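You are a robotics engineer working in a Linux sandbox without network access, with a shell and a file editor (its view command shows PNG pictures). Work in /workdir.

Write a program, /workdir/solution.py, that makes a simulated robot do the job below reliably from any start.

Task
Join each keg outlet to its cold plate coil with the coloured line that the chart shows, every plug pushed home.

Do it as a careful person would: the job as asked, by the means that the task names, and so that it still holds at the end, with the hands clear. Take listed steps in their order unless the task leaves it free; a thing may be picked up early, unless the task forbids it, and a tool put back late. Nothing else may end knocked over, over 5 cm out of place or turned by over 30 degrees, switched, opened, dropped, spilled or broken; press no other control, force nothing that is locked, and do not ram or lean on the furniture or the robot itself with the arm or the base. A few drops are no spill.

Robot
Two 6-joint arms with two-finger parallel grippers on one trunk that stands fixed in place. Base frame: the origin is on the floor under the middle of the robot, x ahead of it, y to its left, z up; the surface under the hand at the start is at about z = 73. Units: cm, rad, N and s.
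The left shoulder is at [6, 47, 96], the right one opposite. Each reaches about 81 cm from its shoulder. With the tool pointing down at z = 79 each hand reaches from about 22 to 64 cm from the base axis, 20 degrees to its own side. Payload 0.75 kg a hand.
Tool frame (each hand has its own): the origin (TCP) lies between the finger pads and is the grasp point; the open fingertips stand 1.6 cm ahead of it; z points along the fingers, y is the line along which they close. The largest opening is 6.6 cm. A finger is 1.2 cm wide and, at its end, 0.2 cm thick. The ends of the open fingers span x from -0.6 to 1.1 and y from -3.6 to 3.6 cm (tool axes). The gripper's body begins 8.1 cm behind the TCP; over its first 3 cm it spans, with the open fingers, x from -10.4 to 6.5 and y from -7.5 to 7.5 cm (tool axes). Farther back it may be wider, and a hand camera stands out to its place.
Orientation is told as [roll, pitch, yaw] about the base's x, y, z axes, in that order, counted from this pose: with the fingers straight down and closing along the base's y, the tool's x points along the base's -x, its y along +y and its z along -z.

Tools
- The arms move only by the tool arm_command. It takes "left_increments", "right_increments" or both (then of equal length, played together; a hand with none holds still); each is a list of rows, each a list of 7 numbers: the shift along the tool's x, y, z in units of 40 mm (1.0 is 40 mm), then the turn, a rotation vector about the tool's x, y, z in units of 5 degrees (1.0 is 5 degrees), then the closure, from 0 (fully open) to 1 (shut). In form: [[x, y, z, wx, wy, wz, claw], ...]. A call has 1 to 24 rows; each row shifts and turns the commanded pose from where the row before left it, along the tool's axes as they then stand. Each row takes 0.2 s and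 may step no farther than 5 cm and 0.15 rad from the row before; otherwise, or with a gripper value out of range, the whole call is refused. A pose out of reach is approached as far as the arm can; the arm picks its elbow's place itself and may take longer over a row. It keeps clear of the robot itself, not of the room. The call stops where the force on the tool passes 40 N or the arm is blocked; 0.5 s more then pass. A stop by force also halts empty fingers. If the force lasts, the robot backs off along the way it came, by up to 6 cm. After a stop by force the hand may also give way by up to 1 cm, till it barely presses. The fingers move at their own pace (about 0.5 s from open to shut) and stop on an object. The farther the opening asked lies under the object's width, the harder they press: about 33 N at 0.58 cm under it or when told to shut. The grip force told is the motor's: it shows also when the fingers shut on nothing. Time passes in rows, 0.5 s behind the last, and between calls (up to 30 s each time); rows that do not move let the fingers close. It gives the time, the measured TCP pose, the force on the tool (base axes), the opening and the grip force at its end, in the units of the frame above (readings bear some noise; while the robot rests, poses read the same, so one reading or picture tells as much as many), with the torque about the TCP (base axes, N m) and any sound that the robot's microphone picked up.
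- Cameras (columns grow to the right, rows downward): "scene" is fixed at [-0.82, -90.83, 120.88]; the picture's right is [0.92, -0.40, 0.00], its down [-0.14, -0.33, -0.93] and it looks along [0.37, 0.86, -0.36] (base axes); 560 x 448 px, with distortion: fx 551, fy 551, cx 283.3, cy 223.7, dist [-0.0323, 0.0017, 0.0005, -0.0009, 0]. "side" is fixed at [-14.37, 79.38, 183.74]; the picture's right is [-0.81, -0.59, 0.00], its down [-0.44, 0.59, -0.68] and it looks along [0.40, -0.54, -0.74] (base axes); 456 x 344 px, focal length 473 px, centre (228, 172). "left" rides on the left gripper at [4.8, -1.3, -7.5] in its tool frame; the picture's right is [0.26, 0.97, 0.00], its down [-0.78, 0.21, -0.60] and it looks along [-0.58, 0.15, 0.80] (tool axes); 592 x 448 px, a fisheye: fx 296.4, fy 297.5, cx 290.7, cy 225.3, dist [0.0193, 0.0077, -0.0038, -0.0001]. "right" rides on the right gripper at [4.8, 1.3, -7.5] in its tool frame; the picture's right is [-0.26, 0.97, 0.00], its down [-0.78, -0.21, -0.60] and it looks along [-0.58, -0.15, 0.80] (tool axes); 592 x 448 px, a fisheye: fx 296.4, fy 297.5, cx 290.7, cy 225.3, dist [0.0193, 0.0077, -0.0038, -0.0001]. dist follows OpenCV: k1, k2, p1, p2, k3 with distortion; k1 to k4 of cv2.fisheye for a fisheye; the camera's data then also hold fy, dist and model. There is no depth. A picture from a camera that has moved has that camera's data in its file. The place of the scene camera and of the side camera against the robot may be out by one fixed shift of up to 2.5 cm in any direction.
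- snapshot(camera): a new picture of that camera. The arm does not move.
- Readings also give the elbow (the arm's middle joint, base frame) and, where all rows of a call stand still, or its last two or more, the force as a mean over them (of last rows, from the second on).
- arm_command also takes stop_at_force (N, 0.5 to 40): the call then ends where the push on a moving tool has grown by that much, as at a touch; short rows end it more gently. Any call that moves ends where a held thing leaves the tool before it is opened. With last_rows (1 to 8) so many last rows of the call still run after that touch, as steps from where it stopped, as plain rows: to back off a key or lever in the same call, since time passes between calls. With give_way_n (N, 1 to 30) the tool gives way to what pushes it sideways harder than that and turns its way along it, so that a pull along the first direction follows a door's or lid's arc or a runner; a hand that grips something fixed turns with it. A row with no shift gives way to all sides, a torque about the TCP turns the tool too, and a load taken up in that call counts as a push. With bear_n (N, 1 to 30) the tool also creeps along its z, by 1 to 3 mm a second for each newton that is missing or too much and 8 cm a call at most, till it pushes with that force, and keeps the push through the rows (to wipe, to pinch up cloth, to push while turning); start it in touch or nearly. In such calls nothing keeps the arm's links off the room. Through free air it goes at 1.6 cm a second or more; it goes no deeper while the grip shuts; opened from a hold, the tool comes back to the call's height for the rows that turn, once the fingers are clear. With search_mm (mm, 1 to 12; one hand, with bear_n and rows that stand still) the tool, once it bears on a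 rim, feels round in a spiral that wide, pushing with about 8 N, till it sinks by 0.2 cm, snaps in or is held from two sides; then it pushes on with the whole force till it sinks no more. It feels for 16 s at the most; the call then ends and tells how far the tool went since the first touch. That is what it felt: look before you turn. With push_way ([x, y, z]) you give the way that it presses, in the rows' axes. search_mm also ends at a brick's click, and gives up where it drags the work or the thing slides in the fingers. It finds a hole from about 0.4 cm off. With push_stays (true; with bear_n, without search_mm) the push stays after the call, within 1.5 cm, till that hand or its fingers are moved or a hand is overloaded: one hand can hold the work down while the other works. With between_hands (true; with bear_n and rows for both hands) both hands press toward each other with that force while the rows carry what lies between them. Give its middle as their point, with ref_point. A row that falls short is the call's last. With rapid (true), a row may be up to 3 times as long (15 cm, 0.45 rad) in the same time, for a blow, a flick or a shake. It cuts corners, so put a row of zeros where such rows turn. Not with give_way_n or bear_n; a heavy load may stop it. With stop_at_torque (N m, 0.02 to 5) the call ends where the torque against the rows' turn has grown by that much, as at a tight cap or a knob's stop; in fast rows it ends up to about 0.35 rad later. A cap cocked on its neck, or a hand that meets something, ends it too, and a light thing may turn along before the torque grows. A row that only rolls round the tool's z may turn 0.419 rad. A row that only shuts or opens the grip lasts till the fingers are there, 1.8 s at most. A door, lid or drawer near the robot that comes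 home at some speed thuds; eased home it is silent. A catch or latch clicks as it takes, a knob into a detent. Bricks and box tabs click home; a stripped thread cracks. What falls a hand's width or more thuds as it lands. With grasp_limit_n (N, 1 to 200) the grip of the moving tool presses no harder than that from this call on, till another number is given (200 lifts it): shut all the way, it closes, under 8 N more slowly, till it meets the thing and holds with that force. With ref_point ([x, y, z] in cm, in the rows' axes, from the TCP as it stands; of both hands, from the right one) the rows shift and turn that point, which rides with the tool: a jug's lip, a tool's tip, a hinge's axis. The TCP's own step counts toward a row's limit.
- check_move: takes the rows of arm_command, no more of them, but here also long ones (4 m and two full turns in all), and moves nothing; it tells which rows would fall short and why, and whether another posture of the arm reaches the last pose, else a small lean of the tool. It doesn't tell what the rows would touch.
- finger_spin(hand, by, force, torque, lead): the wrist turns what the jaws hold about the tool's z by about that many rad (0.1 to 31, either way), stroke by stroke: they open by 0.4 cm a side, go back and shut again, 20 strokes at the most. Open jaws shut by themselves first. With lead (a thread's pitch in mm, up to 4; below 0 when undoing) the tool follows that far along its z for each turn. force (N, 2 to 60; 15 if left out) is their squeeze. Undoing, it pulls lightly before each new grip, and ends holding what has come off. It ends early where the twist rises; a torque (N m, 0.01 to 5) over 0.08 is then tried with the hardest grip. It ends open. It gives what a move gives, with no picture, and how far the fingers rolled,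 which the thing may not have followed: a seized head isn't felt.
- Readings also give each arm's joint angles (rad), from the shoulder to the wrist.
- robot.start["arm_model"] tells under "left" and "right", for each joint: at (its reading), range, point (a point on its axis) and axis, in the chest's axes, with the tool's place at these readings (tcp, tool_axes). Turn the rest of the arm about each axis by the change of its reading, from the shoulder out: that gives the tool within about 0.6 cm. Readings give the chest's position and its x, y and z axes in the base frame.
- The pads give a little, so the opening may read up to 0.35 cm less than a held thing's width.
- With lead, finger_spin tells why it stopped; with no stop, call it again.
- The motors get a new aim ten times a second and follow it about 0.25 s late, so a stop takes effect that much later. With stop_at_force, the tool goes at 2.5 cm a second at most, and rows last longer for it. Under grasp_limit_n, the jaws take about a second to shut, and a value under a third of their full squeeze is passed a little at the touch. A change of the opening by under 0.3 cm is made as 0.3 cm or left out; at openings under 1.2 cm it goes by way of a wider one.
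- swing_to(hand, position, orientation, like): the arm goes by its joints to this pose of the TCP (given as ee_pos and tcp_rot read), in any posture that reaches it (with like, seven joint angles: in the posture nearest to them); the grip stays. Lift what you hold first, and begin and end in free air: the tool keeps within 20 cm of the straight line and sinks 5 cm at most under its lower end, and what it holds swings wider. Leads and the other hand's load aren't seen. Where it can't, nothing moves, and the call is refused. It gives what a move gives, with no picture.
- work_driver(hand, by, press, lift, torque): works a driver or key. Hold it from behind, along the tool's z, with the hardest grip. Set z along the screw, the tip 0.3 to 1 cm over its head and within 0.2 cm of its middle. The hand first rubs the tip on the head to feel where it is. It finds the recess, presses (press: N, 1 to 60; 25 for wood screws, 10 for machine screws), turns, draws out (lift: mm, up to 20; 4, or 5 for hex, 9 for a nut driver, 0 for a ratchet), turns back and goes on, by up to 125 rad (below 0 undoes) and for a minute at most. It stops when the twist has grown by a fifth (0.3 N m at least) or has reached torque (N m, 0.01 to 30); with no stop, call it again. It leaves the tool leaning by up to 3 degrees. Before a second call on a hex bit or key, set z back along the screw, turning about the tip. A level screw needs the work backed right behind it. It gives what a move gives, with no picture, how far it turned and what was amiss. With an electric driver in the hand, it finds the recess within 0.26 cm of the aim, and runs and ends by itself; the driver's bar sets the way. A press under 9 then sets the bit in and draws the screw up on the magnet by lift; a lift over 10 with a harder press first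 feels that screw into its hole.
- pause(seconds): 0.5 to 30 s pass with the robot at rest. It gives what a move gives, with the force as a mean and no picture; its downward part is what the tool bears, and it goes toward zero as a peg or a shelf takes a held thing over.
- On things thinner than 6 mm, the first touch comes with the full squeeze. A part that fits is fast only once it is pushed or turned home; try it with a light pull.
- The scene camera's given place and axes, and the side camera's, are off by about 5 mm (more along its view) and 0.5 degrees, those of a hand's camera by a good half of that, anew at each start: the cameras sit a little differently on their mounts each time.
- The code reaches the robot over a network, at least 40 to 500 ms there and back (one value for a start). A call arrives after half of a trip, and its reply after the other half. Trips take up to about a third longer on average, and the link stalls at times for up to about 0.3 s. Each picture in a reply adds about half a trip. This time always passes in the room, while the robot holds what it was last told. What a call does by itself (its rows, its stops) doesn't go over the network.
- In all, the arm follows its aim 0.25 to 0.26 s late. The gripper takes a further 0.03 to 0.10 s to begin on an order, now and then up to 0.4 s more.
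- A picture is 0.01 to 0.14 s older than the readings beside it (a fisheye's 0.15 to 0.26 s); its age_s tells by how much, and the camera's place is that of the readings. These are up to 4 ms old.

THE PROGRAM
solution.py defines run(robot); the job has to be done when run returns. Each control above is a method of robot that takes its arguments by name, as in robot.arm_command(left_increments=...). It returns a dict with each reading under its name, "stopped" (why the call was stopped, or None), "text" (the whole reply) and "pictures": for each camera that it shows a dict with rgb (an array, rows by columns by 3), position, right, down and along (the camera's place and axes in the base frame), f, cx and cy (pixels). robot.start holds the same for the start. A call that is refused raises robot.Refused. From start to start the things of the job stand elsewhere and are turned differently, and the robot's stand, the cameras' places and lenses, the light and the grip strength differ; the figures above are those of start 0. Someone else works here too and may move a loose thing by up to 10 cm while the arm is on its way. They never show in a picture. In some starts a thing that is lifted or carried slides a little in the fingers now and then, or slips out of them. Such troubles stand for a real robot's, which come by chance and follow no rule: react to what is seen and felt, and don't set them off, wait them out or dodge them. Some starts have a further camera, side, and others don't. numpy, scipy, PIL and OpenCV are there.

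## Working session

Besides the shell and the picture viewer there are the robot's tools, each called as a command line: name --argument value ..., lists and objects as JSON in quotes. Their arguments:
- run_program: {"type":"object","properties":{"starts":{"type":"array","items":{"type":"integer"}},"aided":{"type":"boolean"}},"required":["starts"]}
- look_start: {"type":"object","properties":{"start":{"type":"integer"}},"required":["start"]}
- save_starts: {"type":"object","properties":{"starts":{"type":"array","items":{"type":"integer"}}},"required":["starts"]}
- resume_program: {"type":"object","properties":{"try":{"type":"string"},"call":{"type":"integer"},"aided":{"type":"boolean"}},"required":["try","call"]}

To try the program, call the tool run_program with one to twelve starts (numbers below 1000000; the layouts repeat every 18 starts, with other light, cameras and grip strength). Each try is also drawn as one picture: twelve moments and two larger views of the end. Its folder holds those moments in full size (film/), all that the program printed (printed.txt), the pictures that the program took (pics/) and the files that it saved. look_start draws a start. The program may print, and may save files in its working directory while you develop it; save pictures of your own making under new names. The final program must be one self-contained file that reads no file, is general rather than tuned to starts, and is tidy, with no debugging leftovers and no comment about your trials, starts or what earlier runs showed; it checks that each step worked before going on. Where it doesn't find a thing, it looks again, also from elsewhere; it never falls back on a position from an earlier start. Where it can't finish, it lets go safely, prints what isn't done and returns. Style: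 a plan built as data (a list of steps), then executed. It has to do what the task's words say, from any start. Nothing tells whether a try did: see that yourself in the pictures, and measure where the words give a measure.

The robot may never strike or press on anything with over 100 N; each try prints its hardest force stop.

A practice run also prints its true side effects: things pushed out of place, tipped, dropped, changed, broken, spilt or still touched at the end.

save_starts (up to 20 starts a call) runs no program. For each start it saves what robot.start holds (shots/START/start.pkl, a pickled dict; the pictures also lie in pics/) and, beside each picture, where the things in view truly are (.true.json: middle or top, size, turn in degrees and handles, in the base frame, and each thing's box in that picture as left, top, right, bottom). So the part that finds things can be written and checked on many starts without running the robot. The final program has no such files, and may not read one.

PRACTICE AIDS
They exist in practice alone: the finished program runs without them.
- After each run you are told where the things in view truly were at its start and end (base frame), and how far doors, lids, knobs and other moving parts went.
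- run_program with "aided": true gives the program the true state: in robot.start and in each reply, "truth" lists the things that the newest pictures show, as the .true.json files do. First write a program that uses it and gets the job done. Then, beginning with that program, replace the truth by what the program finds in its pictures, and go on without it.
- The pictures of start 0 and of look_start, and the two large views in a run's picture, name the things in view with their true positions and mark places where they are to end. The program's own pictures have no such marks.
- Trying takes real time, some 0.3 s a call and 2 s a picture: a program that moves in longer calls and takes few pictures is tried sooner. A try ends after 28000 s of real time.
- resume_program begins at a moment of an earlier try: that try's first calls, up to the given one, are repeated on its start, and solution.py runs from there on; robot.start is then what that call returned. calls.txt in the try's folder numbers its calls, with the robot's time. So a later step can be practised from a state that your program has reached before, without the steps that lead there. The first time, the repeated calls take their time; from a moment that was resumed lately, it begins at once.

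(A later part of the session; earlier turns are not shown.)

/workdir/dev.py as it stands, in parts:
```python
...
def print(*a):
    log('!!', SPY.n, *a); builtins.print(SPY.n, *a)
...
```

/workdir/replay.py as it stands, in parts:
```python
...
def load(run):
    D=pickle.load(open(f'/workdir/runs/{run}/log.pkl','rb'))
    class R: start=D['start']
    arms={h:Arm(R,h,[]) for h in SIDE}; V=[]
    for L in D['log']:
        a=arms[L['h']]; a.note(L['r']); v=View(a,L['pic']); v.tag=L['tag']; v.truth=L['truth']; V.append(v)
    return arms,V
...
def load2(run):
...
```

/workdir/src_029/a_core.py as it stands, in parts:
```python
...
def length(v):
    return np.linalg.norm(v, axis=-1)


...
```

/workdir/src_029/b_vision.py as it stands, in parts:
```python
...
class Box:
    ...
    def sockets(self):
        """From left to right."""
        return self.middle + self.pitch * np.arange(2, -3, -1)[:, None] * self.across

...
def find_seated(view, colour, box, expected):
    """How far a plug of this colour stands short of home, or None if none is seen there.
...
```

View /workdir/v/a.png

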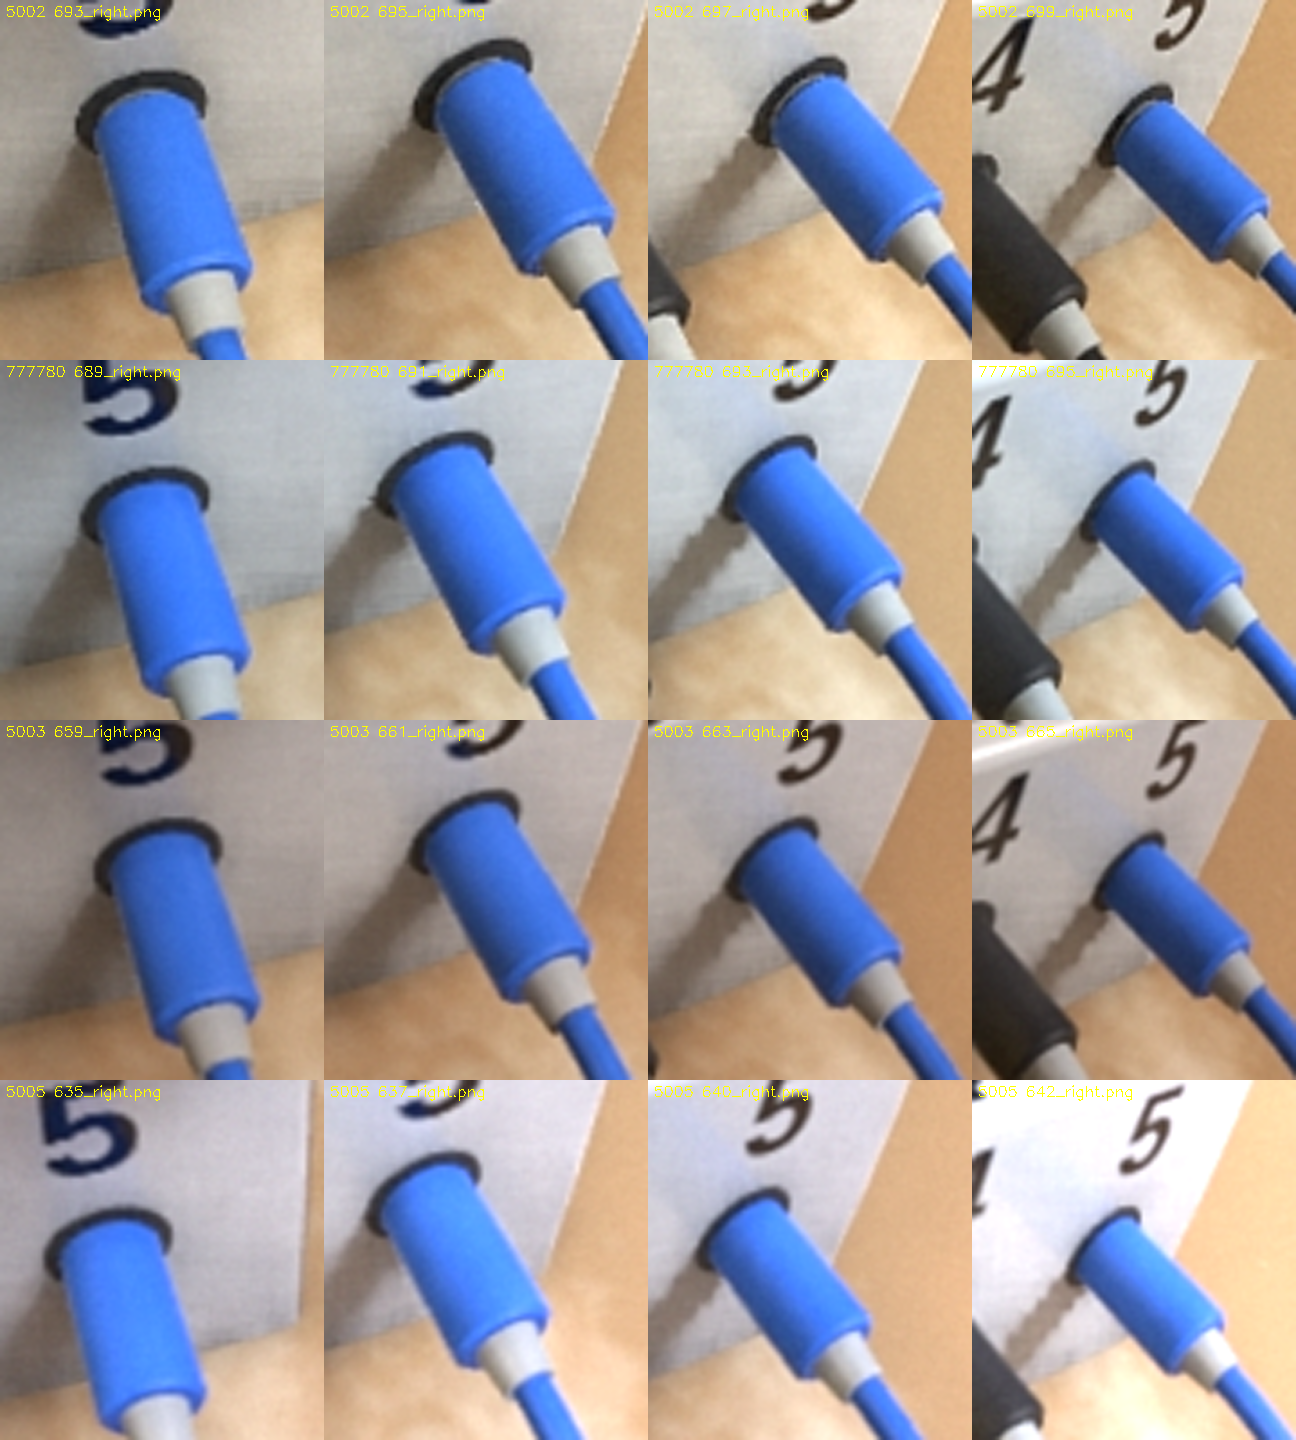

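```bash
cd /workdir; python - <<'E'
import cv2,numpy as np,glob,json
run='030_start5002'
fs=sorted(glob.glob(f'/workdir/runs/{run}/pics/*_right.png'))
for f in fs:
    J=json.load(open(f[:-4]+'.json'))
    print(f.split('/')[-1],np.round(J['position'],1), np.round(J['along'],2))
E
sed -n 280,410p src/e_job.py
```

```text
000_right.png [ 26.5 -15.  116.1] [ 0.57 -0.16 -0.81]
020_right.png [ 27.7 -13.2 100.4] [ 0.93 -0.16 -0.32]
022_right.png [ 34.2 -16.6  94.9] [ 0.96 -0.11 -0.25]
024_right.png [ 30. -10. 102.] [ 0.87  0.42 -0.26]
027_right.png [ 22.9  -6.7 107.5] [ 0.62  0.07 -0.78]
029_right.png [ 29.7 -19.2 105.6] [ 0.59 -0.52 -0.62]
032_right.png [ 39.  -16.5 110.8] [-0.15 -0.57 -0.8 ]
044_right.png [ 22.9  -6.  107.1] [ 0.67  0.04 -0.74]
046_right.png [ 30.3 -18.8 105.2] [ 0.63 -0.51 -0.58]
075_right.png [ 22.8  -6.4 106.9] [ 0.67  0.05 -0.74]
078_right.png [ 30.  -18.7 105.5] [ 0.63 -0.52 -0.58]
083_right.png [ 44.2 -13.1  89.4] [ 0.02 -0.61 -0.79]
104_right.png [ 22.4  -6.2 107.5] [ 0.68  0.05 -0.73]
107_right.png [ 30.1 -18.8 105.4] [ 0.63 -0.52 -0.57]
132_right.png [ 22.6  -6.3 106.9] [ 0.67  0.05 -0.74]
134_right.png [ 30.2 -18.8 105.4] [ 0.63 -0.52 -0.58]
139_right.png [ 38.7 -16.7  87.6] [-0.02 -0.82 -0.58]
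154_right.png [ 38.8 -16.4  83.7] [-0.04 -0.81 -0.58]
161_right.png [ 38.6 -27.7  83.6] [ 0.82 -0.13 -0.56]
163_right.png [ 41.  -27.4  84.2] [ 0.81 -0.13 -0.57]
187_right.png [ 43.9 -27.6  91.4] [ 0.82 -0.15 -0.55]
223_right.png [ 22.7  -6.2 107.3] [ 0.67  0.06 -0.74]
225_right.png [ 30.2 -18.8 105.5] [ 0.63 -0.52 -0.58]
277_right.png [ 22.7  -6.2 106.9] [ 0.67  0.05 -0.74]
279_right.png [ 29.9 -18.9 105.5] [ 0.63 -0.52 -0.58]
283_right.png [ 37.  -16.3  89.6] [-0.13 -0.58 -0.8 ]
285_right.png [ 36.9 -17.1  87.4] [-0.12 -0.8  -0.59]
300_right.png [ 36.9 -17.3  83.8] [-0.14 -0.8  -0.58]
305_right.png [ 38.6 -12.5  83.7] [ 0.82 -0.13 -0.56]
307_right.png [ 40.4 -12.4  84. ] [ 0.82 -0.14 -0.55]
329_right.png [ 43.9 -12.3  92.2] [ 0.83 -0.14 -0.54]
364_right.png [ 22.4  -6.4 107.2] [ 0.67  0.05 -0.74]
366_right.png [ 30.2 -18.7 105.3] [ 0.63 -0.51 -0.58]
371_right.png [ 39.9 -21.7  89.6] [ 0.26 -0.57 -0.78]
390_right.png [ 23.3  -6.2 107. ] [ 0.67  0.03 -0.74]
392_right.png [ 30.3 -18.9 105.4] [ 0.63 -0.52 -0.58]
403_right.png [ 39.  -32.1  87.7] [ 0.34 -0.75 -0.57]
412_right.png [ 39.  -32.2  83.7] [ 0.33 -0.75 -0.57]
443_right.png [ 38.1 -22.6  83.2] [ 0.85 -0.12 -0.51]
445_right.png [ 40.3 -22.4  83.4] [ 0.86 -0.12 -0.5 ]
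466_right.png [ 43.9 -22.4  91.7] [ 0.83 -0.14 -0.54]
473_right.png [ 22.4  -6.2 107.1] [ 0.67  0.06 -0.74]
475_right.png [ 30.4 -18.9 105.5] [ 0.62 -0.52 -0.58]
489_right.png [ 37.1 -37.   87.7] [ 0.17 -0.8  -0.58]
497_right.png [ 36.8 -37.1  84. ] [ 0.2  -0.79 -0.58]
527_right.png [38.5 -7.7 83.8] [ 0.82 -0.14 -0.55]
529_right.png [40.4 -7.3 84. ] [ 0.82 -0.14 -0.55]
550_right.png [43.9 -7.4 92.4] [ 0.83 -0.14 -0.53]
557_right.png [ 22.4  -6.2 107.1] [ 0.67  0.05 -0.74]
559_right.png [ 30.3 -19.  105.4] [ 0.62 -0.52 -0.58]
574_right.png [ 28.8 -22.5  87.7] [ 0.11 -0.8  -0.59]
597_right.png [ 22.8  -6.2 107.5] [ 0.68  0.06 -0.74]
599_right.png [ 30.2 -18.9 105.6] [ 0.62 -0.52 -0.58]
614_right.png [ 28.9 -22.6  87.7] [ 0.06 -0.81 -0.59]
623_right.png [ 28.8 -22.7  84.1] [ 0.02 -0.81 -0.59]
655_right.png [ 38.6 -17.6  83.8] [ 0.82 -0.13 -0.56]
657_right.png [ 40.6 -17.3  84. ] [ 0.83 -0.13 -0.54]
678_right.png [ 43.8 -17.6  91.9] [ 0.83 -0.14 -0.54]
693_right.png [ 43.5 -27.8  91. ] [ 0.81 -0.15 -0.57]
695_right.png [ 44.3 -22.5  90.8] [ 0.83 -0.14 -0.54]
697_right.png [ 44.2 -17.4  90.8] [ 0.83 -0.15 -0.54]
699_right.png [ 44.3 -12.6  90.9] [ 0.82 -0.15 -0.55]
701_right.png [44.1 -7.4 91. ] [ 0.83 -0.15 -0.54]
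            return cost, grasps[1:]
        hands = {grasp.arm: grasp.pose.p[1] * grasp.arm.side for grasp in grasps}
        return cost, grasps if sum(hands.values()) > HANDS_APART and len(hands) == 2 else grasps[:1]

    def choose(self):
        """The steps of the line to work on now, and the grasps for them.

        A line that is half plugged in comes first, then the plan's order. A plug that is hard to get at
        may wait for the lines in its way, but seldom for others, which would only bury it."""
        lines = sorted((list(steps) for _, steps in groupby(self.open_steps(), lambda step: step.colour)), key=len)
        plugs = self.look_for(lines[0])
        in_the_way = {colour for plug in plugs if plug.colour == lines[0][0].colour for colour in lines_beside(plug)}
        best = (np.inf, lines[0], [])
        for rank, steps in enumerate(lines):
            delay = sum(step.surprise for step in steps) + rank * (10 if steps[0].colour in in_the_way else 22)
            if delay < best[0]:
                cost, grasps = self.line_grasps(steps, plugs)
                if grasps and cost + delay < best[0]:
                    best = (cost + delay, steps, grasps)
        return best[1:]

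    # ---- picking up and laying down

    def near_find(self, view, plug):
        """A plug in a close picture, on the table or held up by other lines; or None."""
        finds = []
        for lift in (0, 2, 4, 6):
            finds += [p for p in find_plugs(view, self.table + lift, self.boxes, [plug.colour])
                      if same(p, plug, 14) and not self.is_seated(p)]
            if any(p.score > 0.75 for p in finds):
                break
        return max(finds, key=lambda p: p.score, default=None) or find_again(view, plug, self.table)

    def hover(self, grasp, height=HOVER):
        grasp.arm.opening = 4.5
        self.travel(grasp.arm, shifted(grasp.pose, height * grasp.approach))

    def look_closely(self, grasp):
        """A picture from above a grasp, and its plug as that shows it; None for a plug never yet seen."""
        for height in (HOVER, 2 * HOVER):
            self.hover(grasp, height)
            view = grasp.arm.look()
            plug = self.near_find(view, grasp.plug)
            if plug or grasp.on_cord:
                return view, plug or (replace(grasp.plug, view=view) if grasp.plug.score else None)
        self.phantoms.append(grasp.plug)
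        grasp.step.misses.append(grasp)
        raise Trouble("the plug is not where it was seen")

    def aim_grasp(self, grasp):
        """Hover over a grasp and settle it from close by, following the plug if it has been moved."""
        step = grasp.step
        step.tries += 1
        for look in range(4):
            view, plug = self.look_closely(grasp)
            former, grasp = grasp, self.best_grasp(step, plug, [view], [grasp.arm])
            if grasp is None:
                step.misses.append(former)
            if grasp is None or grasp.cost > former.cost + step.surprise + 6:
                step.surprise += 6
                raise Trouble("there is no room for the fingers")
            if length(grasp.pose.p - former.pose.p) < 2.5 and length(turn_vector(grasp.pose.R @ former.pose.R.T)) < 0.4:
                return grasp
            if look and (plug is None or same(plug, former.plug, 1.5)):
                self.hover(grasp)
                return grasp
        raise Trouble("the plug does not stay in one place")

    def touch_down(self, arm, pose, approach):
        """Lower the fingertips till they meet the table; gives how far above the pose they stopped."""
        for height in (2.6, 1.8, 1.0):
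            arm.move(shifted(pose, height * approach), stride=1.0, stop_at_force=20)
        for _ in range(2):
            arm.move(shifted(pose, -0.5 * approach), stride=0.3, stop_at_force=5)
            height = (arm.pose.p - pose.p) @ approach
            if height < 0.35:
                break
        return height

    def holds(self, arm, on_cord=False):
        return 0.25 < arm.width < 0.9 if on_cord else 1.2 < arm.width < 1.75

    def take(self, grasp):
        """Close the fingers on a grasp; gives its plug in the tool's frame.

        A cord may arch, so it is sought higher up too."""
        arm, plug = grasp.arm, grasp.plug
        arm.opening = grasp.opening
        grasp.step.misses.append(grasp)
        if self.touch_down(arm, grasp.pose, grasp.approach) > 0.8:
            raise Trouble("something lies under the fingers")
        arm.grip(0.0)
        for height in (2.0, 4.0):
            if grasp.on_cord and arm.width <= 0.25:
                arm.grip(grasp.opening)
                arm.move(shifted(grasp.pose, height * grasp.approach), stride=1.0, rest=2)
                arm.grip(0.0)
        if not self.holds(arm, grasp.on_cord):
            raise Trouble(f"the fingers closed to {arm.width:.1f} cm")
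        grasp.step.misses.pop()
        tool = arm.pose
        return Plug(plug.colour, (plug.centre - tool.p) @ tool.R * [1, 0, 1], unit(plug.axis @ tool.R * [1, 0, 1]))

    def check_grips(self, grasps):
        for grasp in grasps:
            if not self.holds(grasp.arm, grasp.on_cord):
                grasp.step.misses.append(grasp)
                raise Trouble("it slipped from the fingers")

    def lift(self, grasps):
        move({grasp.arm: [shifted(grasp.pose, 4 * grasp.approach)] for grasp in grasps}, stride=1.5, rest=2)
        self.check_grips(grasps)

    def sight(self, arm, held):
        """A new picture, and how the plug now sits in the fingers; held plugs are given in the tool's frame."""
        view = arm.look()
        tool = view.tool
        plug, agreement = find_held(view, Plug(held.colour, tool.p + tool.R @ held.centre, tool.R @ held.axis))
        if not self.holds(arm) or agreement < 0.35:
            raise Trouble("the plug is not seen in the fingers")
        return view, Plug(held.colour, (plug.centre - tool.p) @ tool.R, plug.axis @ tool.R)

    def carry(self, grasps, goals):
        """Take what the hands hold over the other lines to these poses, and back again if a line goes taut."""
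        ways = {}
        for arm, goal in zip((grasp.arm for grasp in grasps), goals):
            here = arm.pose
            first = self.overhead(arm, shifted(here, 0.12 * (goal.p - here.p)))
            ways[arm] = [self.overhead(arm, here, HOVER + 2), first, self.overhead(arm, goal), goal]
        arrived = move(ways, rest=2, stop_at_force=TAUT)
        self.check_grips(grasps)
```

```bash
cd /workdir; python - <<'E'
import cv2,numpy as np,glob
run='030_start5002'
ims=[]
for n,(cx,cy) in ((187,(305,325)),(466,(400,335)),(693,(305,325))):
    f=f'/workdir/runs/{run}/pics/{n}_right.png'
    im=cv2.imread(f)[::-1,::-1].copy()
    im=np.clip(im*1.25,0,255).astype(np.uint8)
    im=im[cy-70:cy+70,cx-60:cx+60]
    im=cv2.resize(im,None,fx=3.6,fy=3.6,interpolation=cv2.INTER_CUBIC)
    cv2.putText(im,run[9:]+' '+f.split('/')[-1],(5,16),0,0.5,(0,255,255),1); ims.append(im)
cv2.imwrite('/workdir/v/a.png',np.hstack(ims))
E
sed -n 150,182p runs/030_start5002/calls.txt; sed -n 225,391p src/a_core.py
```

```text
150 330.3 s arm_command
151 331.7 s arm_command
152 333.1 s arm_command
153 334.4 s arm_command
154 335.8 s arm_command
155 337.0 s arm_command
156 337.1 s snapshot
157 340.3 s arm_command
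158 341.9 s arm_command
159 342.0 s snapshot
160 343.8 s arm_command
161 343.9 s snapshot
162 345.5 s arm_command
163 346.9 s arm_command
164 348.1 s arm_command
165 349.6 s arm_command
166 351.0 s arm_command
167 352.4 s arm_command
168 353.8 s arm_command
169 355.4 s arm_command
170 370.5 s arm_command
171 371.7 s arm_command
172 372.7 s arm_command
173 373.8 s arm_command
174 375.4 s arm_command
175 377.0 s arm_command
176 377.1 s snapshot
177 388.7 s arm_command
178 389.7 s arm_command
179 392.3 s arm_command
180 393.9 s arm_command
181 395.3 s arm_command
182 396.6 s arm_command

    def press(self, forces, at):
        """Have the held tool press harder at a point by each of these forces in turn.

        The joints are springs, so the aim has to go aslant for the force to be straight."""
        levers = self.chain.jacobian(self.angles, at)[:3].T
        motion = self.chain.jacobian(self.angles, self.reading.p)
        path = [self.reading]
        for force in forces:
            step = motion @ (levers @ force / JOINT_STIFFNESS)
            path += between(path[-1], Pose(path[-1].p + step[:3], turn(step[3:]) @ path[-1].R), 0.5, 0.03)[1:]
        return self.play(path, rest=2)

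    def look(self):
        reply = self.robot.snapshot(camera=self.hand)
        self.listen(reply)
        return View(self, reply["pictures"][self.hand])


def play(paths, rest=0, **options):
    """Step one arm or both along paths of read poses, then rest for some rows; True if nothing stopped them."""
    robot = next(iter(paths)).robot
    rows = {f"{arm.hand}_increments": arm.rows(path + path[-1:] * rest) for arm, path in paths.items()}
    for first in range(0, max(map(len, rows.values())), 24):
        reply = robot.arm_command(**{name: own[first:first + 24] for name, own in rows.items()}, **options)
        for arm in paths:
            arm.note(reply)
        if reply.get("stopped"):
            return False
    return True


def move(ways, stride=3.0, **options):
    """Take one arm or both through their poses in straight lines, from where the tools have really got to."""
    paths = {arm: [arm.reading] for arm in ways}
    for poses in zip(*ways.values()):
        legs = [(path, arm.aim(pose)) for (arm, path), pose in zip(paths.items(), poses)]
        steps = max(len(between(path[-1], goal, stride)) for path, goal in legs) - 1
        for path, goal in legs:
            path += between(path[-1], goal, stride, least=steps)[1:]
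    return play(paths, **options)


# ---------------------------------------------------------------- pictures

class View:
    """A picture from a hand's fisheye camera, placed by the arm's present calibration."""

    def __init__(self, arm, picture):
        self.arm, self.rgb = arm, np.asarray(picture["rgb"])
        self.focal = np.array([picture["f"], picture.get("fy", picture["f"])], float)
        self.middle = np.array([picture["cx"], picture["cy"]], float)
        self.warp = np.array(picture["dist"], float)[:4]
        self.reading, self.joints, self.width = arm.reading, arm.chain.forward(arm.angles), arm.width
        axes = Rotation.from_matrix(np.array([picture[k] for k in ("right", "down", "along")], float).T).as_matrix()
        arm.mounts.append(Pose(self.reading.R.T @ (picture["position"] - self.reading.p), self.reading.R.T @ axes))
        self.mount = Pose(np.mean([m.p for m in arm.mounts], 0),
                          Rotation.from_matrix([m.R for m in arm.mounts]).mean().as_matrix())
        self.place()

    def place(self):
        self.tool = self.arm.true(self.reading, self.joints)
        self.eye = self.tool.p + self.tool.R @ (self.mount.p + self.arm.mount_error[:3])
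        self.axes = self.tool.R @ turn(self.arm.mount_error[3:]) @ self.mount.R

    def stretch(self, angle):
        return np.polyval(np.r_[self.warp[::-1], 1], angle ** 2)

    def project(self, points):
        seen = (np.asarray(points, float) - self.eye) @ self.axes
        off = np.maximum(np.hypot(seen[..., 0], seen[..., 1]), 1e-9)
        angle = np.arctan2(off, seen[..., 2])
        return seen[..., :2] * (angle * self.stretch(angle) / off)[..., None] * self.focal + self.middle

    def ray(self, pixels):
        flat = (np.asarray(pixels, float) - self.middle) / self.focal
        angle = far = np.maximum(length(flat), 1e-9)
        for _ in range(6):
            angle = far / self.stretch(angle)
        seen = np.concatenate([flat * (np.sin(angle) / far)[..., None], np.cos(angle)[..., None]], -1)
        return seen @ self.axes.T

    def onto(self, pixels, point, normal):
        """Where the pixels' rays meet a plane."""
        rays = self.ray(pixels)
        return self.eye + rays * ((point - self.eye) @ normal / (rays @ normal))[..., None]

    def sample(self, image, points, outside=None):
        """The image's values where these points appear."""
        return read_pixels(image, self.project(points), outside)

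    def shows(self, points, margin=0.15):
        """Whether the points lie in the picture with no finger before them."""
        pixels = self.project(points)
        size = np.array(self.rgb.shape[1::-1])
        free = ((pixels > 2) & (pixels < size - 3)).all(-1) & (length(pixels - self.middle) < 1.07 * self.focal[0])
        eye, ends = (self.eye - self.tool.p) @ self.tool.R, (points - self.tool.p) @ self.tool.R
        for z in np.arange(FINGER[-1, 0], -7.0, -0.35):
            share = (z - eye[2]) / np.maximum(ends[..., 2] - eye[2], 1e-6)
            x, y = (eye[k] + share * (ends[..., k] - eye[k]) for k in (0, 1))
            front, back, inner, outer = finger_section(z) + margin * np.array([-1, 1, -1, 1])
            out = np.abs(y) - self.width / 2
            free &= ~((share < 1) & (x > front) & (x < back) & (out > inner) & (out < outer))
        return free

    @cached_property
    def table_colour(self):
        spots = grid(np.arange(24, 50, 0.5), np.arange(-50, 50, 0.5), TABLE_Z)
        seen = self.shows(spots, 0.5)
        return np.median(self.sample(self.rgb, spots)[seen] if seen.any() else self.rgb.reshape(-1, 3), 0)

    @cached_property
    def masks(self):
        """Where each line's colour, deep shades and the plugs' grey show, judged against the table's colour."""
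        red, green, blue = np.moveaxis(np.log((blur(self.rgb, 0.7) + 8) / (self.table_colour + 8)), -1, 0)
        warm, cool, light = red - green, blue - green, (red + green + blue) / 3
        neutral = (cool < 0.55) & (warm > -0.45)
        pale_yellow = (cool + 1.25 * warm < -0.3) & (red > 0.05)
        masks = {"green": (warm < -0.5) & (cool < 0.25),
                 "blue": (cool > 0.55) & (warm < -0.33),
                 "yellow": ((cool < -0.27) | pale_yellow) & (warm < 0.04) & (warm > -0.45) & (green > -0.35),
                 "orange": (warm - cool > 0.42) & (warm >= 0.04) & (red > -0.3),
                 "black": neutral & (light < -0.35) & (cool > 0.04) & (warm < 0.02),
                 "dark": blur(light, 0.7) < -0.53,
                 "grey": neutral & (light >= -0.35) & (cool > 0.13) & (warm < -0.08)}
        for name in ("yellow", "orange"):  # close the gaps that highlights leave
            masks[name] = cv2.morphologyEx(masks[name].astype(np.uint8), cv2.MORPH_CLOSE, np.ones((5, 5)))
        return {name: blur(mask, 0.7) for name, mask in masks.items()}

    @cached_property
    def contrast(self):
        """Two colour differences and the brightness, in which outlines are sought."""
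        soft = blur(self.rgb, 0.7)
        return np.dstack([soft[..., 0] - soft[..., 1], soft[..., 2] - soft[..., 1], 0.6 * soft.mean(2)])

    @cached_property
    def brightness(self):
        return np.log(self.rgb.astype(np.float32).mean(2) + 12)


def finger_section(z):
    return np.array([np.interp(z, FINGER[:, 0], column) for column in FINGER.T[1:]])


def grid(xs, ys, z):
    x, y = np.meshgrid(xs, ys, indexing="ij")
    return np.stack([x, y, np.full(x.shape, z)], -1)


def read_pixels(image, pixels, outside=None):
    shape = pixels.shape[:-1]
    maps = np.clip(pixels, -9e3, 9e3).astype(np.float32).reshape(-1, shape[-1], 2)
    border = cv2.BORDER_REPLICATE if outside is None else cv2.BORDER_CONSTANT
    values = cv2.remap(image, maps[..., 0], maps[..., 1], cv2.INTER_LINEAR, borderMode=border, borderValue=outside or 0)
    return values.reshape(shape + image.shape[2:])


def blur(image, sigma):
    return cv2.GaussianBlur(image.astype(np.float32), (0, 0), sigma)


def peaks(score, spacing, least):
    """Rows and columns of the local maxima, best first."""
    found = np.argwhere((score == cv2.dilate(score, np.ones((spacing, spacing)))) & (score > least))
    return found[np.argsort(-score[tuple(found.T)])]
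```

View /workdir/v/a.png

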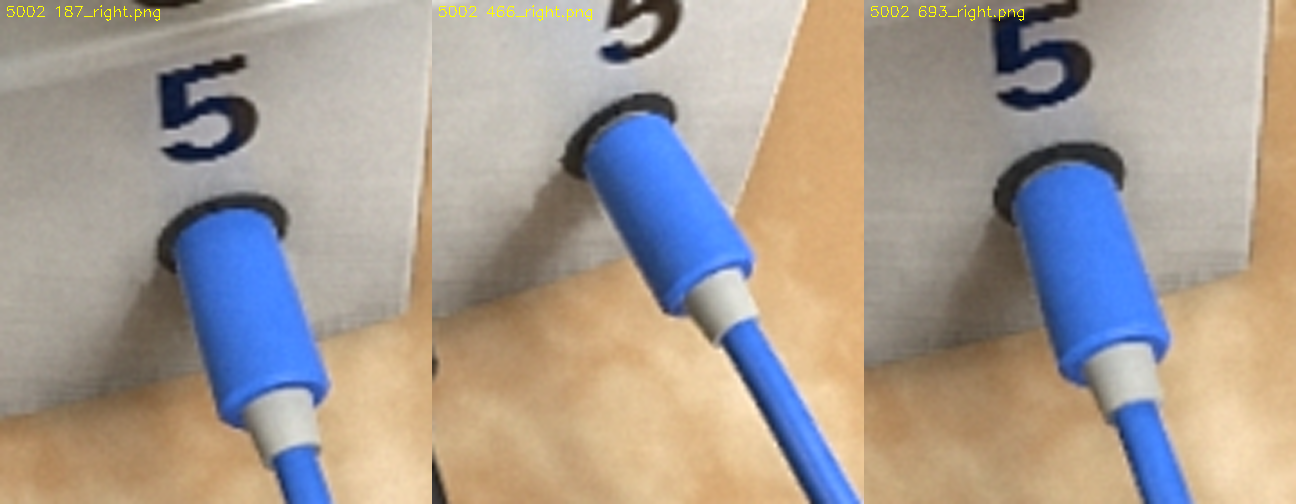

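```bash
cd /workdir; cat t26.py; cat dev.py; cat mkresume.py; sed -n 95,200p src/b_vision.py
```

```text
import pickle,sys,glob,numpy as np
# history of seated plugs' x
for run in sorted(glob.glob('/workdir/runs/'+sys.argv[1])):
    H={}
    for L in pickle.load(open(run+'/views.pkl','rb'))['views']:
        for t in L['truth'] or []:
            c=t['centre']
            if t['name'].endswith('line plug') and c[0]>51.5 and abs(c[2]-77.5)<0.25:
                h=H.setdefault((t['name'][:3],round(c[1]*2)/2),[])
                if not h or h[-1][1]!=c[0]: h.append((L['n'],c[0]))
    print(run[-7:],{k:v for k,v in H.items() if any(x!=52.4 for _,x in v)})


# ======== development harness
import pickle, time, traceback, builtins
np.set_printoptions(precision=2, suppress=True, linewidth=200)
_run = run
class Spy:
    def __init__(s, robot):
        s.robot = robot; s.start = robot.start; s.Refused = robot.Refused; s.n = 0; s.last = robot.start; s.views = []; s.truth = {}; s.ctx = []
    def arm_command(s, **k):
        r = s.robot.arm_command(**k); s.n += 1; s.last = r
        for h in SIDE:
            if h + '_increments' in k: s.line(r, h)
        return r
    def line(s, r, h):
        ex = [l[:150] for l in r['text'].split('\n') if not l.startswith(('left_', 'right_', 'chest', 'time_s', 'left joints', 'right joints', 'stops so far'))]
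        near = [(t['name'].split()[0], t['centre'], t['tilt']) for t in r.get('truth', []) if 'plug' in t['name'] and length(np.array(t['centre']) - r[h + '_ee_pos']) < 3.5]
        log('   ', s.n, r['time_s'], s.ctx[-1:], h[0], r[h + '_ee_pos'], 'F', np.array(r.get(h + '_mean force', r[h + '_contact_force'])).round(1), 'w', r[h + '_grip_width'], near, ex or '')
    def check_move(s, **k):
        r = s.robot.check_move(**k); s.n += 1; log('   ', s.n, 'check', r['text'][:110]); return r
    def snapshot(s, camera):
        r = s.robot.snapshot(camera=camera); s.n += 1; s.snap = r; return r
def log(*a):
    with open('log.txt', 'a') as f: builtins.print(*a, file=f)
def print(*a):
    log('!!', SPY.n, *a); builtins.print(SPY.n, *a)
def brief(x):
    if isinstance(x, Step): return f'<{x.colour} {"L" if x.mouth[1] > 0 else "R"}{x.socket.number}>'
    if isinstance(x, Arm): return x.hand
    if isinstance(x, Plug): return f'{x.colour}{x.centre} ax{x.axis} {x.score:.2f}'
    if isinstance(x, Grasp): return f'G(cost {x.cost:.1f} {brief(x.step)} {x.arm.hand} {x.pose.p} z{x.pose.R[:, 2]} open {x.opening:.1f} cord {x.on_cord} direct {x.direct} {brief(x.plug)})'
    if isinstance(x, Pose): return f'P{x.p}'
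    if isinstance(x, (tuple, list)): return '(' + ', '.join(brief(v) for v in x) + ')'
    if isinstance(x, float): return f'{x:.2f}'
    if isinstance(x, View): return f'view{x.n}'
    return str(x)[:80]
def traced(owner, name):
    f = owner[name] if isinstance(owner, dict) else getattr(owner, name)
    def g(*a, **k):
        SPY.ctx.append(name)
        try: r = f(*a, **k)
        finally: SPY.ctx.pop()
        log('>', SPY.n, name, brief([v for v in a if isinstance(v, (Step, View))]), '->', brief(r)); return r
    if isinstance(owner, dict): owner[name] = g
    else: setattr(owner, name, g)
for _n in ('choose', 'aim_grasp', 'take', 'lift', 'carry', 'plug_in', 'touch_down', 'lay_down', 'sight', 'line_up', 'enter', 'push_home', 'put_down', 'let_go', 'ease', 'resting_place', 'loose_plugs', 'near_find', 'inspect', 'reseat', 'check_seat'):
    if hasattr(Job, _n): traced(Job, _n)
for _n in ('find_held', 'calibrate', 'find_seated', 'assign'): traced(globals(), _n)
_depth = Job.depth
def depth(job, step, arm, held, mouth):
    way = job.tip(arm, held) - mouth; b = step.socket.box
    if SPY.ctx[-1:] != ['enter']: log('>', SPY.n, 'depth', np.array([way @ b.inward, way @ b.across, way[2]]))
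    return _depth(job, step, arm, held, mouth)
Job.depth = depth
_look = Arm.look
def look(arm):
    v = _look(arm); v.n = SPY.n
    SPY.views.append(dict(n=SPY.n, h=arm.hand, ctx=list(SPY.ctx), reading=tuple(arm.reading), angles=arm.angles, width=arm.width, offsets=arm.offsets, mount_error=arm.mount_error,
        pic={k: (cv2.imencode('.png', x, [cv2.IMWRITE_PNG_COMPRESSION, 1])[1] if k == 'rgb' else x) for k, x in SPY.snap['pictures'][arm.hand].items()}, truth=SPY.snap.get('truth')))
    return v
Arm.look = look
_init = Job.__init__
def init(job, robot):
    _init(job, robot); SPY.job = job
Job.__init__ = init
def run(robot):
    global SPY
    SPY = Spy(robot); t0 = time.process_time()
    try: _run(SPY)
    except Exception: builtins.print(traceback.format_exc()[-900:]); log(traceback.format_exc())
    finally:
        j = SPY.job
        log('boxes', [(b.middle, b.yaw, b.pitch) for b in j.boxes], j.table, [np.degrees(a.offsets) for a in j.arms], [a.mount_error for a in j.arms])
        builtins.print('done', sum(s.done for s in j.plan), 'tries', [s.tries for s in j.plan], 'cpu', round(time.process_time() - t0))
        pickle.dump(dict(start={k: v for k, v in robot.start.items() if k != 'pictures'}, views=SPY.views, boxes=[(b.middle, b.yaw, b.pitch) for b in j.boxes], table=j.table), open('views.pkl', 'wb'))
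"""python mkresume.py RUN CALL: dev build that takes calibration and state from an earlier run"""
from replay import *
import os
run,call=sys.argv[1],int(sys.argv[2])
arms,V,boxes,table=load2(run); seen={}
yc=5*round((boxes[0].middle[1]+boxes[1].middle[1])/10)
W=dict(green=(0,1),orange=(1,0),black=(2,3),yellow=(3,2),blue=(4,4)); done=set()
for v in V:
    if v.n<=call:
        for t in v.truth:
            if t['name'].endswith('line plug') and abs(t['centre'][2]-77.5)<0.2 and t['centre'][0]>52.2: done.add((t['name'].split()[0],int(t['centre'][1]<yc)))
if len(sys.argv)>3: done={(c,k) for c in W for k in (0,1) if c not in sys.argv[3].split(',') and f'{c}{k}' not in sys.argv[3].split(',')}
order=sys.argv[4].split(',') if len(sys.argv)>4 else ('black','blue','green','yellow','orange')
src=f'''

def _plan(job):
    job.table={table!r}; job.boxes=[Box(np.array(m), y, p) for m, y, p in {[(b.middle.tolist(),float(b.yaw),float(b.pitch)) for b in boxes]!r}]
    for a,(o,m) in zip(job.arms,{[(a.offsets.tolist(),a.mount_error.tolist()) for a in arms.values()]!r}): a.offsets=np.array(o); a.mount_error=np.array(m)
    job.plan=[Step(c,col,Socket(job.boxes[k],{W!r}[c][k])) for c in {order!r} for k,col in enumerate(COLUMNS)]
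    for s in job.plan: s.placed=s.done=(s.colour,list(COLUMNS).index(s.column)) in {done!r}
Job.make_plan=_plan
'''.replace('np.float64','')
os.system('./build.sh'); open('solution.py','a').write(src); print(sorted(done))


# ---------------------------------------------------------------- plugs

COLOURS = ("green", "orange", "black", "yellow", "blue")
PLUG_RADIUS, CORD_RADIUS = 0.8, 0.3
# Collar, body and pin: where each begins along the plug and its radius there, then its end likewise.
PLUG_PARTS = np.array([[-2.7, 0.40, -1.9, 0.48], [-1.9, 0.785, 1.1, 0.785], [1.1, 0.29, 2.7, 0.29]])
BODY_BEVEL = 0.035
PLUG_TIP = PLUG_PARTS[2, 2]
PIN_LENGTH = PLUG_TIP - PLUG_PARTS[2, 0]


@dataclass(eq=False)
class Plug:
    colour: str
    centre: np.ndarray
    axis: np.ndarray
    score: float = 0.0
    view: View = field(default=None, repr=False)

    def at(self, along):
        return self.centre + along * self.axis


def plug_likeness(view, masks, colour, centres, axes):
    """How well plugs of this colour, so placed, would explain the picture (0 to 1)."""
    sideways = unit(np.cross(axes, view.eye - centres))
    facing = np.cross(sideways, axes)

    def cover(name, alongs, acrosses, height=0.0, outside=0.0):
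        along, across = (v.reshape(-1, 1) for v in np.meshgrid(alongs, acrosses))
        points = (centres + height * facing)[:, None] + along * axes[:, None] + across * sideways[:, None]
        return view.sample(masks[name], points, outside).mean(1)

    def shown_or_hidden(name, *where):
        hidden = sum(cover(other, *where, outside=0.25) for other in COLOURS if other != colour)
        return np.minimum(cover(name, *where) + 0.55 * hidden, 1)

    body = np.minimum(1.1 * cover(colour, (-1.4, -0.9, -0.4, 0.1, 0.7), (-0.5, 0, 0.5), 0.3), 1)
    flanks = 1 - cover(colour, (-1.4, -0.4, 0.6), (-1.2, 1.2))
    front = 1 - cover(colour, (2.3, 2.9), (-0.6, 0.6)) / 2 - cover(colour, (3.3, 3.8), (0,)) / 2
    collar = shown_or_hidden("grey", (-2.4, -2.2), (-0.15, 0.15), 0.4)
    cord = shown_or_hidden(colour, (-3.2, -3.6), (-0.1, 0.1), 0.2)
    return body * flanks * front * (0.4 + 0.6 * collar) * (0.5 + 0.5 * cord)


def plug_outline(eye, centre, axis):
    """Points on the edges that a plug shows to the eye, and the edges' directions."""
    height = (eye - centre) @ axis
    toward = eye - centre - height * axis
    far, toward = length(toward), unit(toward)
    edges = []
    for part, (start, start_r, end, end_r) in enumerate(PLUG_PARTS):
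        slope = (end_r - start_r) / (end - start)
        flank = np.arccos(np.clip((start_r + slope * (height - start)) / far, -1, 1))
        for share, sign in product(np.linspace(0, 1, (6, 14, 7)[part])[1:-1], (-1, 1)):
            edges.append((start + share * (end - start), start_r + share * (end_r - start_r), sign * flank, False))
        for along, radius, outward in ((start, start_r, -1), (end, end_r, 1)):
            on_body = part != 1 and PLUG_PARTS[1, 0] <= along <= PLUG_PARTS[1, 2]
            near_side = on_body or (height - along) * outward < 0
            if part == 1:
                along, radius = along - outward * BODY_BEVEL, radius - BODY_BEVEL
            for share in np.linspace(-0.75, 0.75, (5, 11, 5)[part]):
                edges.append((along, radius, share * flank if near_side else np.pi + share * (np.pi - flank), True))
    along, radius, angle, is_rim = np.array(edges).T[..., None]
    radial = np.cos(angle) * toward + np.sin(angle) * np.cross(axis, toward)
    points = centre + along * axis + radius * radial
    sight = points[:, None] + unit(eye - points)[:, None] * np.arange(0.1, 3.5, 0.1)[:, None] - centre
    depth = sight @ axis
    off = length(sight - depth[..., None] * axis)
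    hidden = np.zeros(len(points), bool)
    for start, start_r, end, end_r in [*PLUG_PARTS, (PLUG_PARTS[0, 0] - 1.5, CORD_RADIUS, PLUG_PARTS[0, 0], CORD_RADIUS)]:
        hidden |= ((depth > start) & (depth < end) & (off < np.interp(depth, (start, end), (start_r, end_r)) - 0.06)).any(1)
    return points[~hidden], np.where(is_rim > 0, np.cross(axis, radial), axis)[~hidden]


def nearest_edges(view, pixels, normals, reach):
    """For each pixel the strongest edge along its normal: how far off it lies and its weight."""
    steps = np.arange(-reach - 1, reach + 1.01, 0.25)
    profile = read_pixels(view.contrast, pixels[:, None] + normals[:, None] * steps[:, None])
    slope, steps = length(profile[:, 4:] - profile[:, :-4]), steps[2:-2]
    crest = np.pad((slope[:, 1:-1] >= slope[:, 2:]) & (slope[:, 1:-1] >= slope[:, :-2]), ((0, 0), (1, 1)))
    best = np.argmax(slope * crest * np.exp(-0.6 * (steps / reach) ** 2), 1)[:, None]
    strength = np.take_along_axis(slope * crest, best, 1)
    top = np.clip(slope - 0.7 * strength, 0, None) * (np.abs(steps - steps[best]) < 1.3)
    return top @ steps / (top.sum(1) + 1e-9), np.clip(strength[:, 0] / 12, 0, 1)


def fit_plug(view, plug, doubt, reaches=(3, 2, 2)):
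    """Fit a plug to the edges in the picture; doubt(centre, axis) weighs what is known besides.

    Returns the fitted plug and the share of its outline that lies on an edge."""
    centre, axis = plug.centre, plug.axis
    for reach in reaches:
        points, directions = plug_outline(view.eye, centre, axis)
        seen = view.shows(points, -0.08)
        if seen.sum() < 12:
            return plug, 0.0
        points, directions = points[seen], directions[seen]
        pixels = view.project(points)
        normals = unit(view.project(points + 0.02 * directions) - pixels) @ [[0, 1], [-1, 0]]
        offsets, weights = nearest_edges(view, pixels, normals, reach)
        sideways = unit(np.cross(axis, UP))
        pivots = np.array([sideways, np.cross(sideways, axis)])
```

```bash
cd /workdir; sed -n 236,325p src/b_vision.py; cat > t32.py <<'E'
from replay import *
import os
out=[]
W=dict(green=(0,1),orange=(1,0),black=(2,3),yellow=(3,2),blue=(4,4))
for run in sorted(glob.glob('runs/027_*'))+sorted(glob.glob('runs/02[0-3]_*')):
    if not os.path.exists(run+'/views.pkl'): continue
    arms,V,boxes,table=load2(run[5:])
    for v in V:
        if v.ctx[-1:]!=['check_seat']: continue
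        k=0 if v.arm.hand=='left' else 1
        best=min(((length(b.sockets[W[c][j]][1]-v.tool.p[1]),c,j) for c in W for j,b in enumerate(boxes)))
        _,c,j=best; b=boxes[j]; m=b.sockets[W[c][j]]
        g=find_seated(v,c,b,m)
        tx=[t['centre'][0] for t in (v.truth or []) if t['name']==c+' line plug' and abs(t['centre'][1]-m[1])<2.4 and t['centre'][0]>50]
        out.append((run[5:],v.n,c,j,g,tx[0] if tx else None))
pickle.dump(out,open('v/seat.pkl','wb'))
import collections
for c in W:
  for j in (0,1):
    G=[o[4] for o in out if o[2]==c and o[3]==j and o[4] is not None and o[5]==52.4]
    print(c,j,len(G),np.mean(G).round(3),np.std(G).round(3),np.min(G).round(2),np.max(G).round(2))
print([o for o in out if o[5] not in (52.4,None)])
print(collections.Counter(o[5] for o in out))
E
python t32.py
```

```text
def shows_colour(view, plug):
    """Whether a plug's body has its colour, though a highlight or another line may cover much of it."""
    sideways = unit(np.cross(plug.axis, view.eye - plug.centre))
    body = plug.at(np.arange(-1.5, 0.9, 0.2)[:, None, None]) + np.arange(-0.6, 0.61, 0.1)[:, None] * sideways
    shares = {colour: view.sample(view.masks[colour], body, 0).mean() for colour in COLOURS}
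    return shares[plug.colour] > max(0.25, 0.6 * max(shares.values()))


def find_again(view, plug, table):
    """A plug that is known from another picture, by its body alone; or None."""
    found = confirm(view, plug, table)
    return found if found and shows_colour(view, found) else None


def in_sight(view, points, boxes):
    """Whether the picture shows these points, near enough and not behind a box."""
    hidden = np.any([box.hides(view.eye, points) for box in boxes], 0)
    return view.shows(points) & (length(points - view.eye) < 58) & ~hidden


def table_masks(view, boxes):
    """The view's colour masks without the boxes, whose shaded faces would pass for black."""
    height, width = view.rgb.shape[:2]
    ends = view.eye + 100 * view.ray(np.moveaxis(np.mgrid[0.5:width:2, 0.5:height:2], 0, -1).swapaxes(0, 1))
    covered = np.any([box.hides(view.eye, ends) for box in boxes], 0)
    return dict(view.masks, black=view.masks["black"] * cv2.resize((~covered).astype(np.float32), (width, height)))


def find_plugs(view, table, boxes, colours=COLOURS):
    """The plugs that the picture shows lying on the table, best first."""
    height = table + PLUG_RADIUS
    spots = grid(np.arange(12, 70, 0.2), np.arange(-64, 64, 0.2), height)
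    seen = cv2.resize(in_sight(view, spots[::3, ::3], boxes).astype(np.uint8), spots.shape[1::-1])
    pixels, masks = view.project(spots), table_masks(view, boxes)
    yaw, along, across = (v.reshape(-1, 1) for v in
                          np.meshgrid(np.radians(np.arange(0, 360, 9)), np.arange(-0.6, 1.3, 0.3), (-0.3, 0, 0.3)))
    axes = np.cos(yaw) * AHEAD + np.sin(yaw) * LEFT
    plugs = []
    for colour in colours:
        plan = read_pixels(masks[colour], pixels, 0)
        blobs = (blur(plan, 3.5) - 0.6 * blur(plan, 10)) * seen * (blur(plan, 12) < 0.55)
        for i, j in peaks(blobs, 11, 0.3)[:20]:
            centres = spots[i, j] + along * axes + across * np.cross(axes, UP)
            scores = plug_likeness(view, masks, colour, centres, axes)
            turned_round = axes @ axes[scores.argmax()] < -0.8
            picks = [k for k in (scores.argmax(), (scores * turned_round).argmax()) if scores[k] > 0.6 * scores.max()]
            guesses = [Plug(colour, centres[k], axes[k], float(scores[k]), view) for k in picks if scores[k] > 0.3]
            plugs += filter(None, (confirm(view, guess, table) for guess in guesses))
    found = []
    for plug in sorted(plugs, key=lambda p: -p.score):
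        if not any(same(plug, p, 2.5) for p in found):
            found.append(plug)
    return found


def edge_support(view, plug, shifts, turns, width=2.0, front=PLUG_TIP + 0.1):
    """How well the plug's outline, as far as front, lies on edges after each shift and turn (0 to 1)."""
    points, directions = plug_outline(view.eye, plug.centre, plug.axis)
    seen = view.shows(points, -0.08) & ((points - plug.centre) @ plug.axis < front)
    if not seen.any():
        return np.zeros(len(shifts))
    points = plug.centre + shifts[:, None] + (points[seen] - plug.centre) @ turns.transpose(0, 2, 1)
    pixels = view.project(points)
    normals = unit(view.project(points + 0.02 * directions[seen] @ turns.transpose(0, 2, 1)) - pixels) @ [[0, 1], [-1, 0]]
    slope = length(np.subtract(*(read_pixels(view.contrast, pixels + way * normals) for way in (width, -width))))
    weights = 1 + (np.abs(directions[seen] @ plug.axis) < 0.5)
    return np.tanh(slope / 25) @ weights / max(weights.sum(), 20)


def find_held(view, plug):
    """A plug between the fingers, where it may have slid or tipped; with the fit's agreement."""
    across = view.tool.R[:, 1]
    upward = np.cross(plug.axis, across)
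    slips = np.array(list(product(np.arange(-1.3, 1.31, 0.1), np.arange(-0.75, 0.76, 0.15), np.arange(-0.48, 0.49, 0.08))))
    shifts = slips[:, :2] @ [plug.axis, upward]
    turns = Rotation.from_rotvec(slips[:, 2:] * across).as_matrix()
    support = edge_support(view, plug, shifts, turns) - 0.03 * length(slips / [1.0, 0.5, 0.3])

    def doubt(centre, axis):
        return np.r_[4 * (centre - view.tool.p) @ across, 40 * axis @ across,
                     0.5 * (centre - plug.centre), 2 * (axis - plug.axis)]

    guesses = [plug] + [Plug(plug.colour, plug.centre + shifts[k], turns[k] @ plug.axis) for k in np.argsort(-support)[:3]]
    return max((fit_plug(view, guess, doubt, (5, 3, 2)) for guess in guesses), key=lambda fit: fit[1])


def find_seated(view, colour, box, expected):
    """How far a plug of this colour stands short of home, or None if none is seen there.Traceback (most recent call last):
  File "/workdir/t32.py", line 11, in <module>
    best=min(((length(b.sockets[W[c][j]][1]-v.tool.p[1]),c,j) for c in W for j,b in enumerate(boxes)))
  File "/workdir/t32.py", line 11, in <genexpr>
    best=min(((length(b.sockets[W[c][j]][1]-v.tool.p[1]),c,j) for c in W for j,b in enumerate(boxes)))
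               ~~~~~~^^^^^^^^^^^^^^^^^^^^^^^^^^^^^^^^^^^
  File "<string>", line 48, in length
    return sqrt(add.reduce(s, axis=axis, keepdims=keepdims))
                ~~~~~~~~~~^^^^^^^^^^^^^^^^^^^^^^^^^^^^^^^^^
numpy.exceptions.AxisError: axis -1 is out of bounds for array of dimension 0
```

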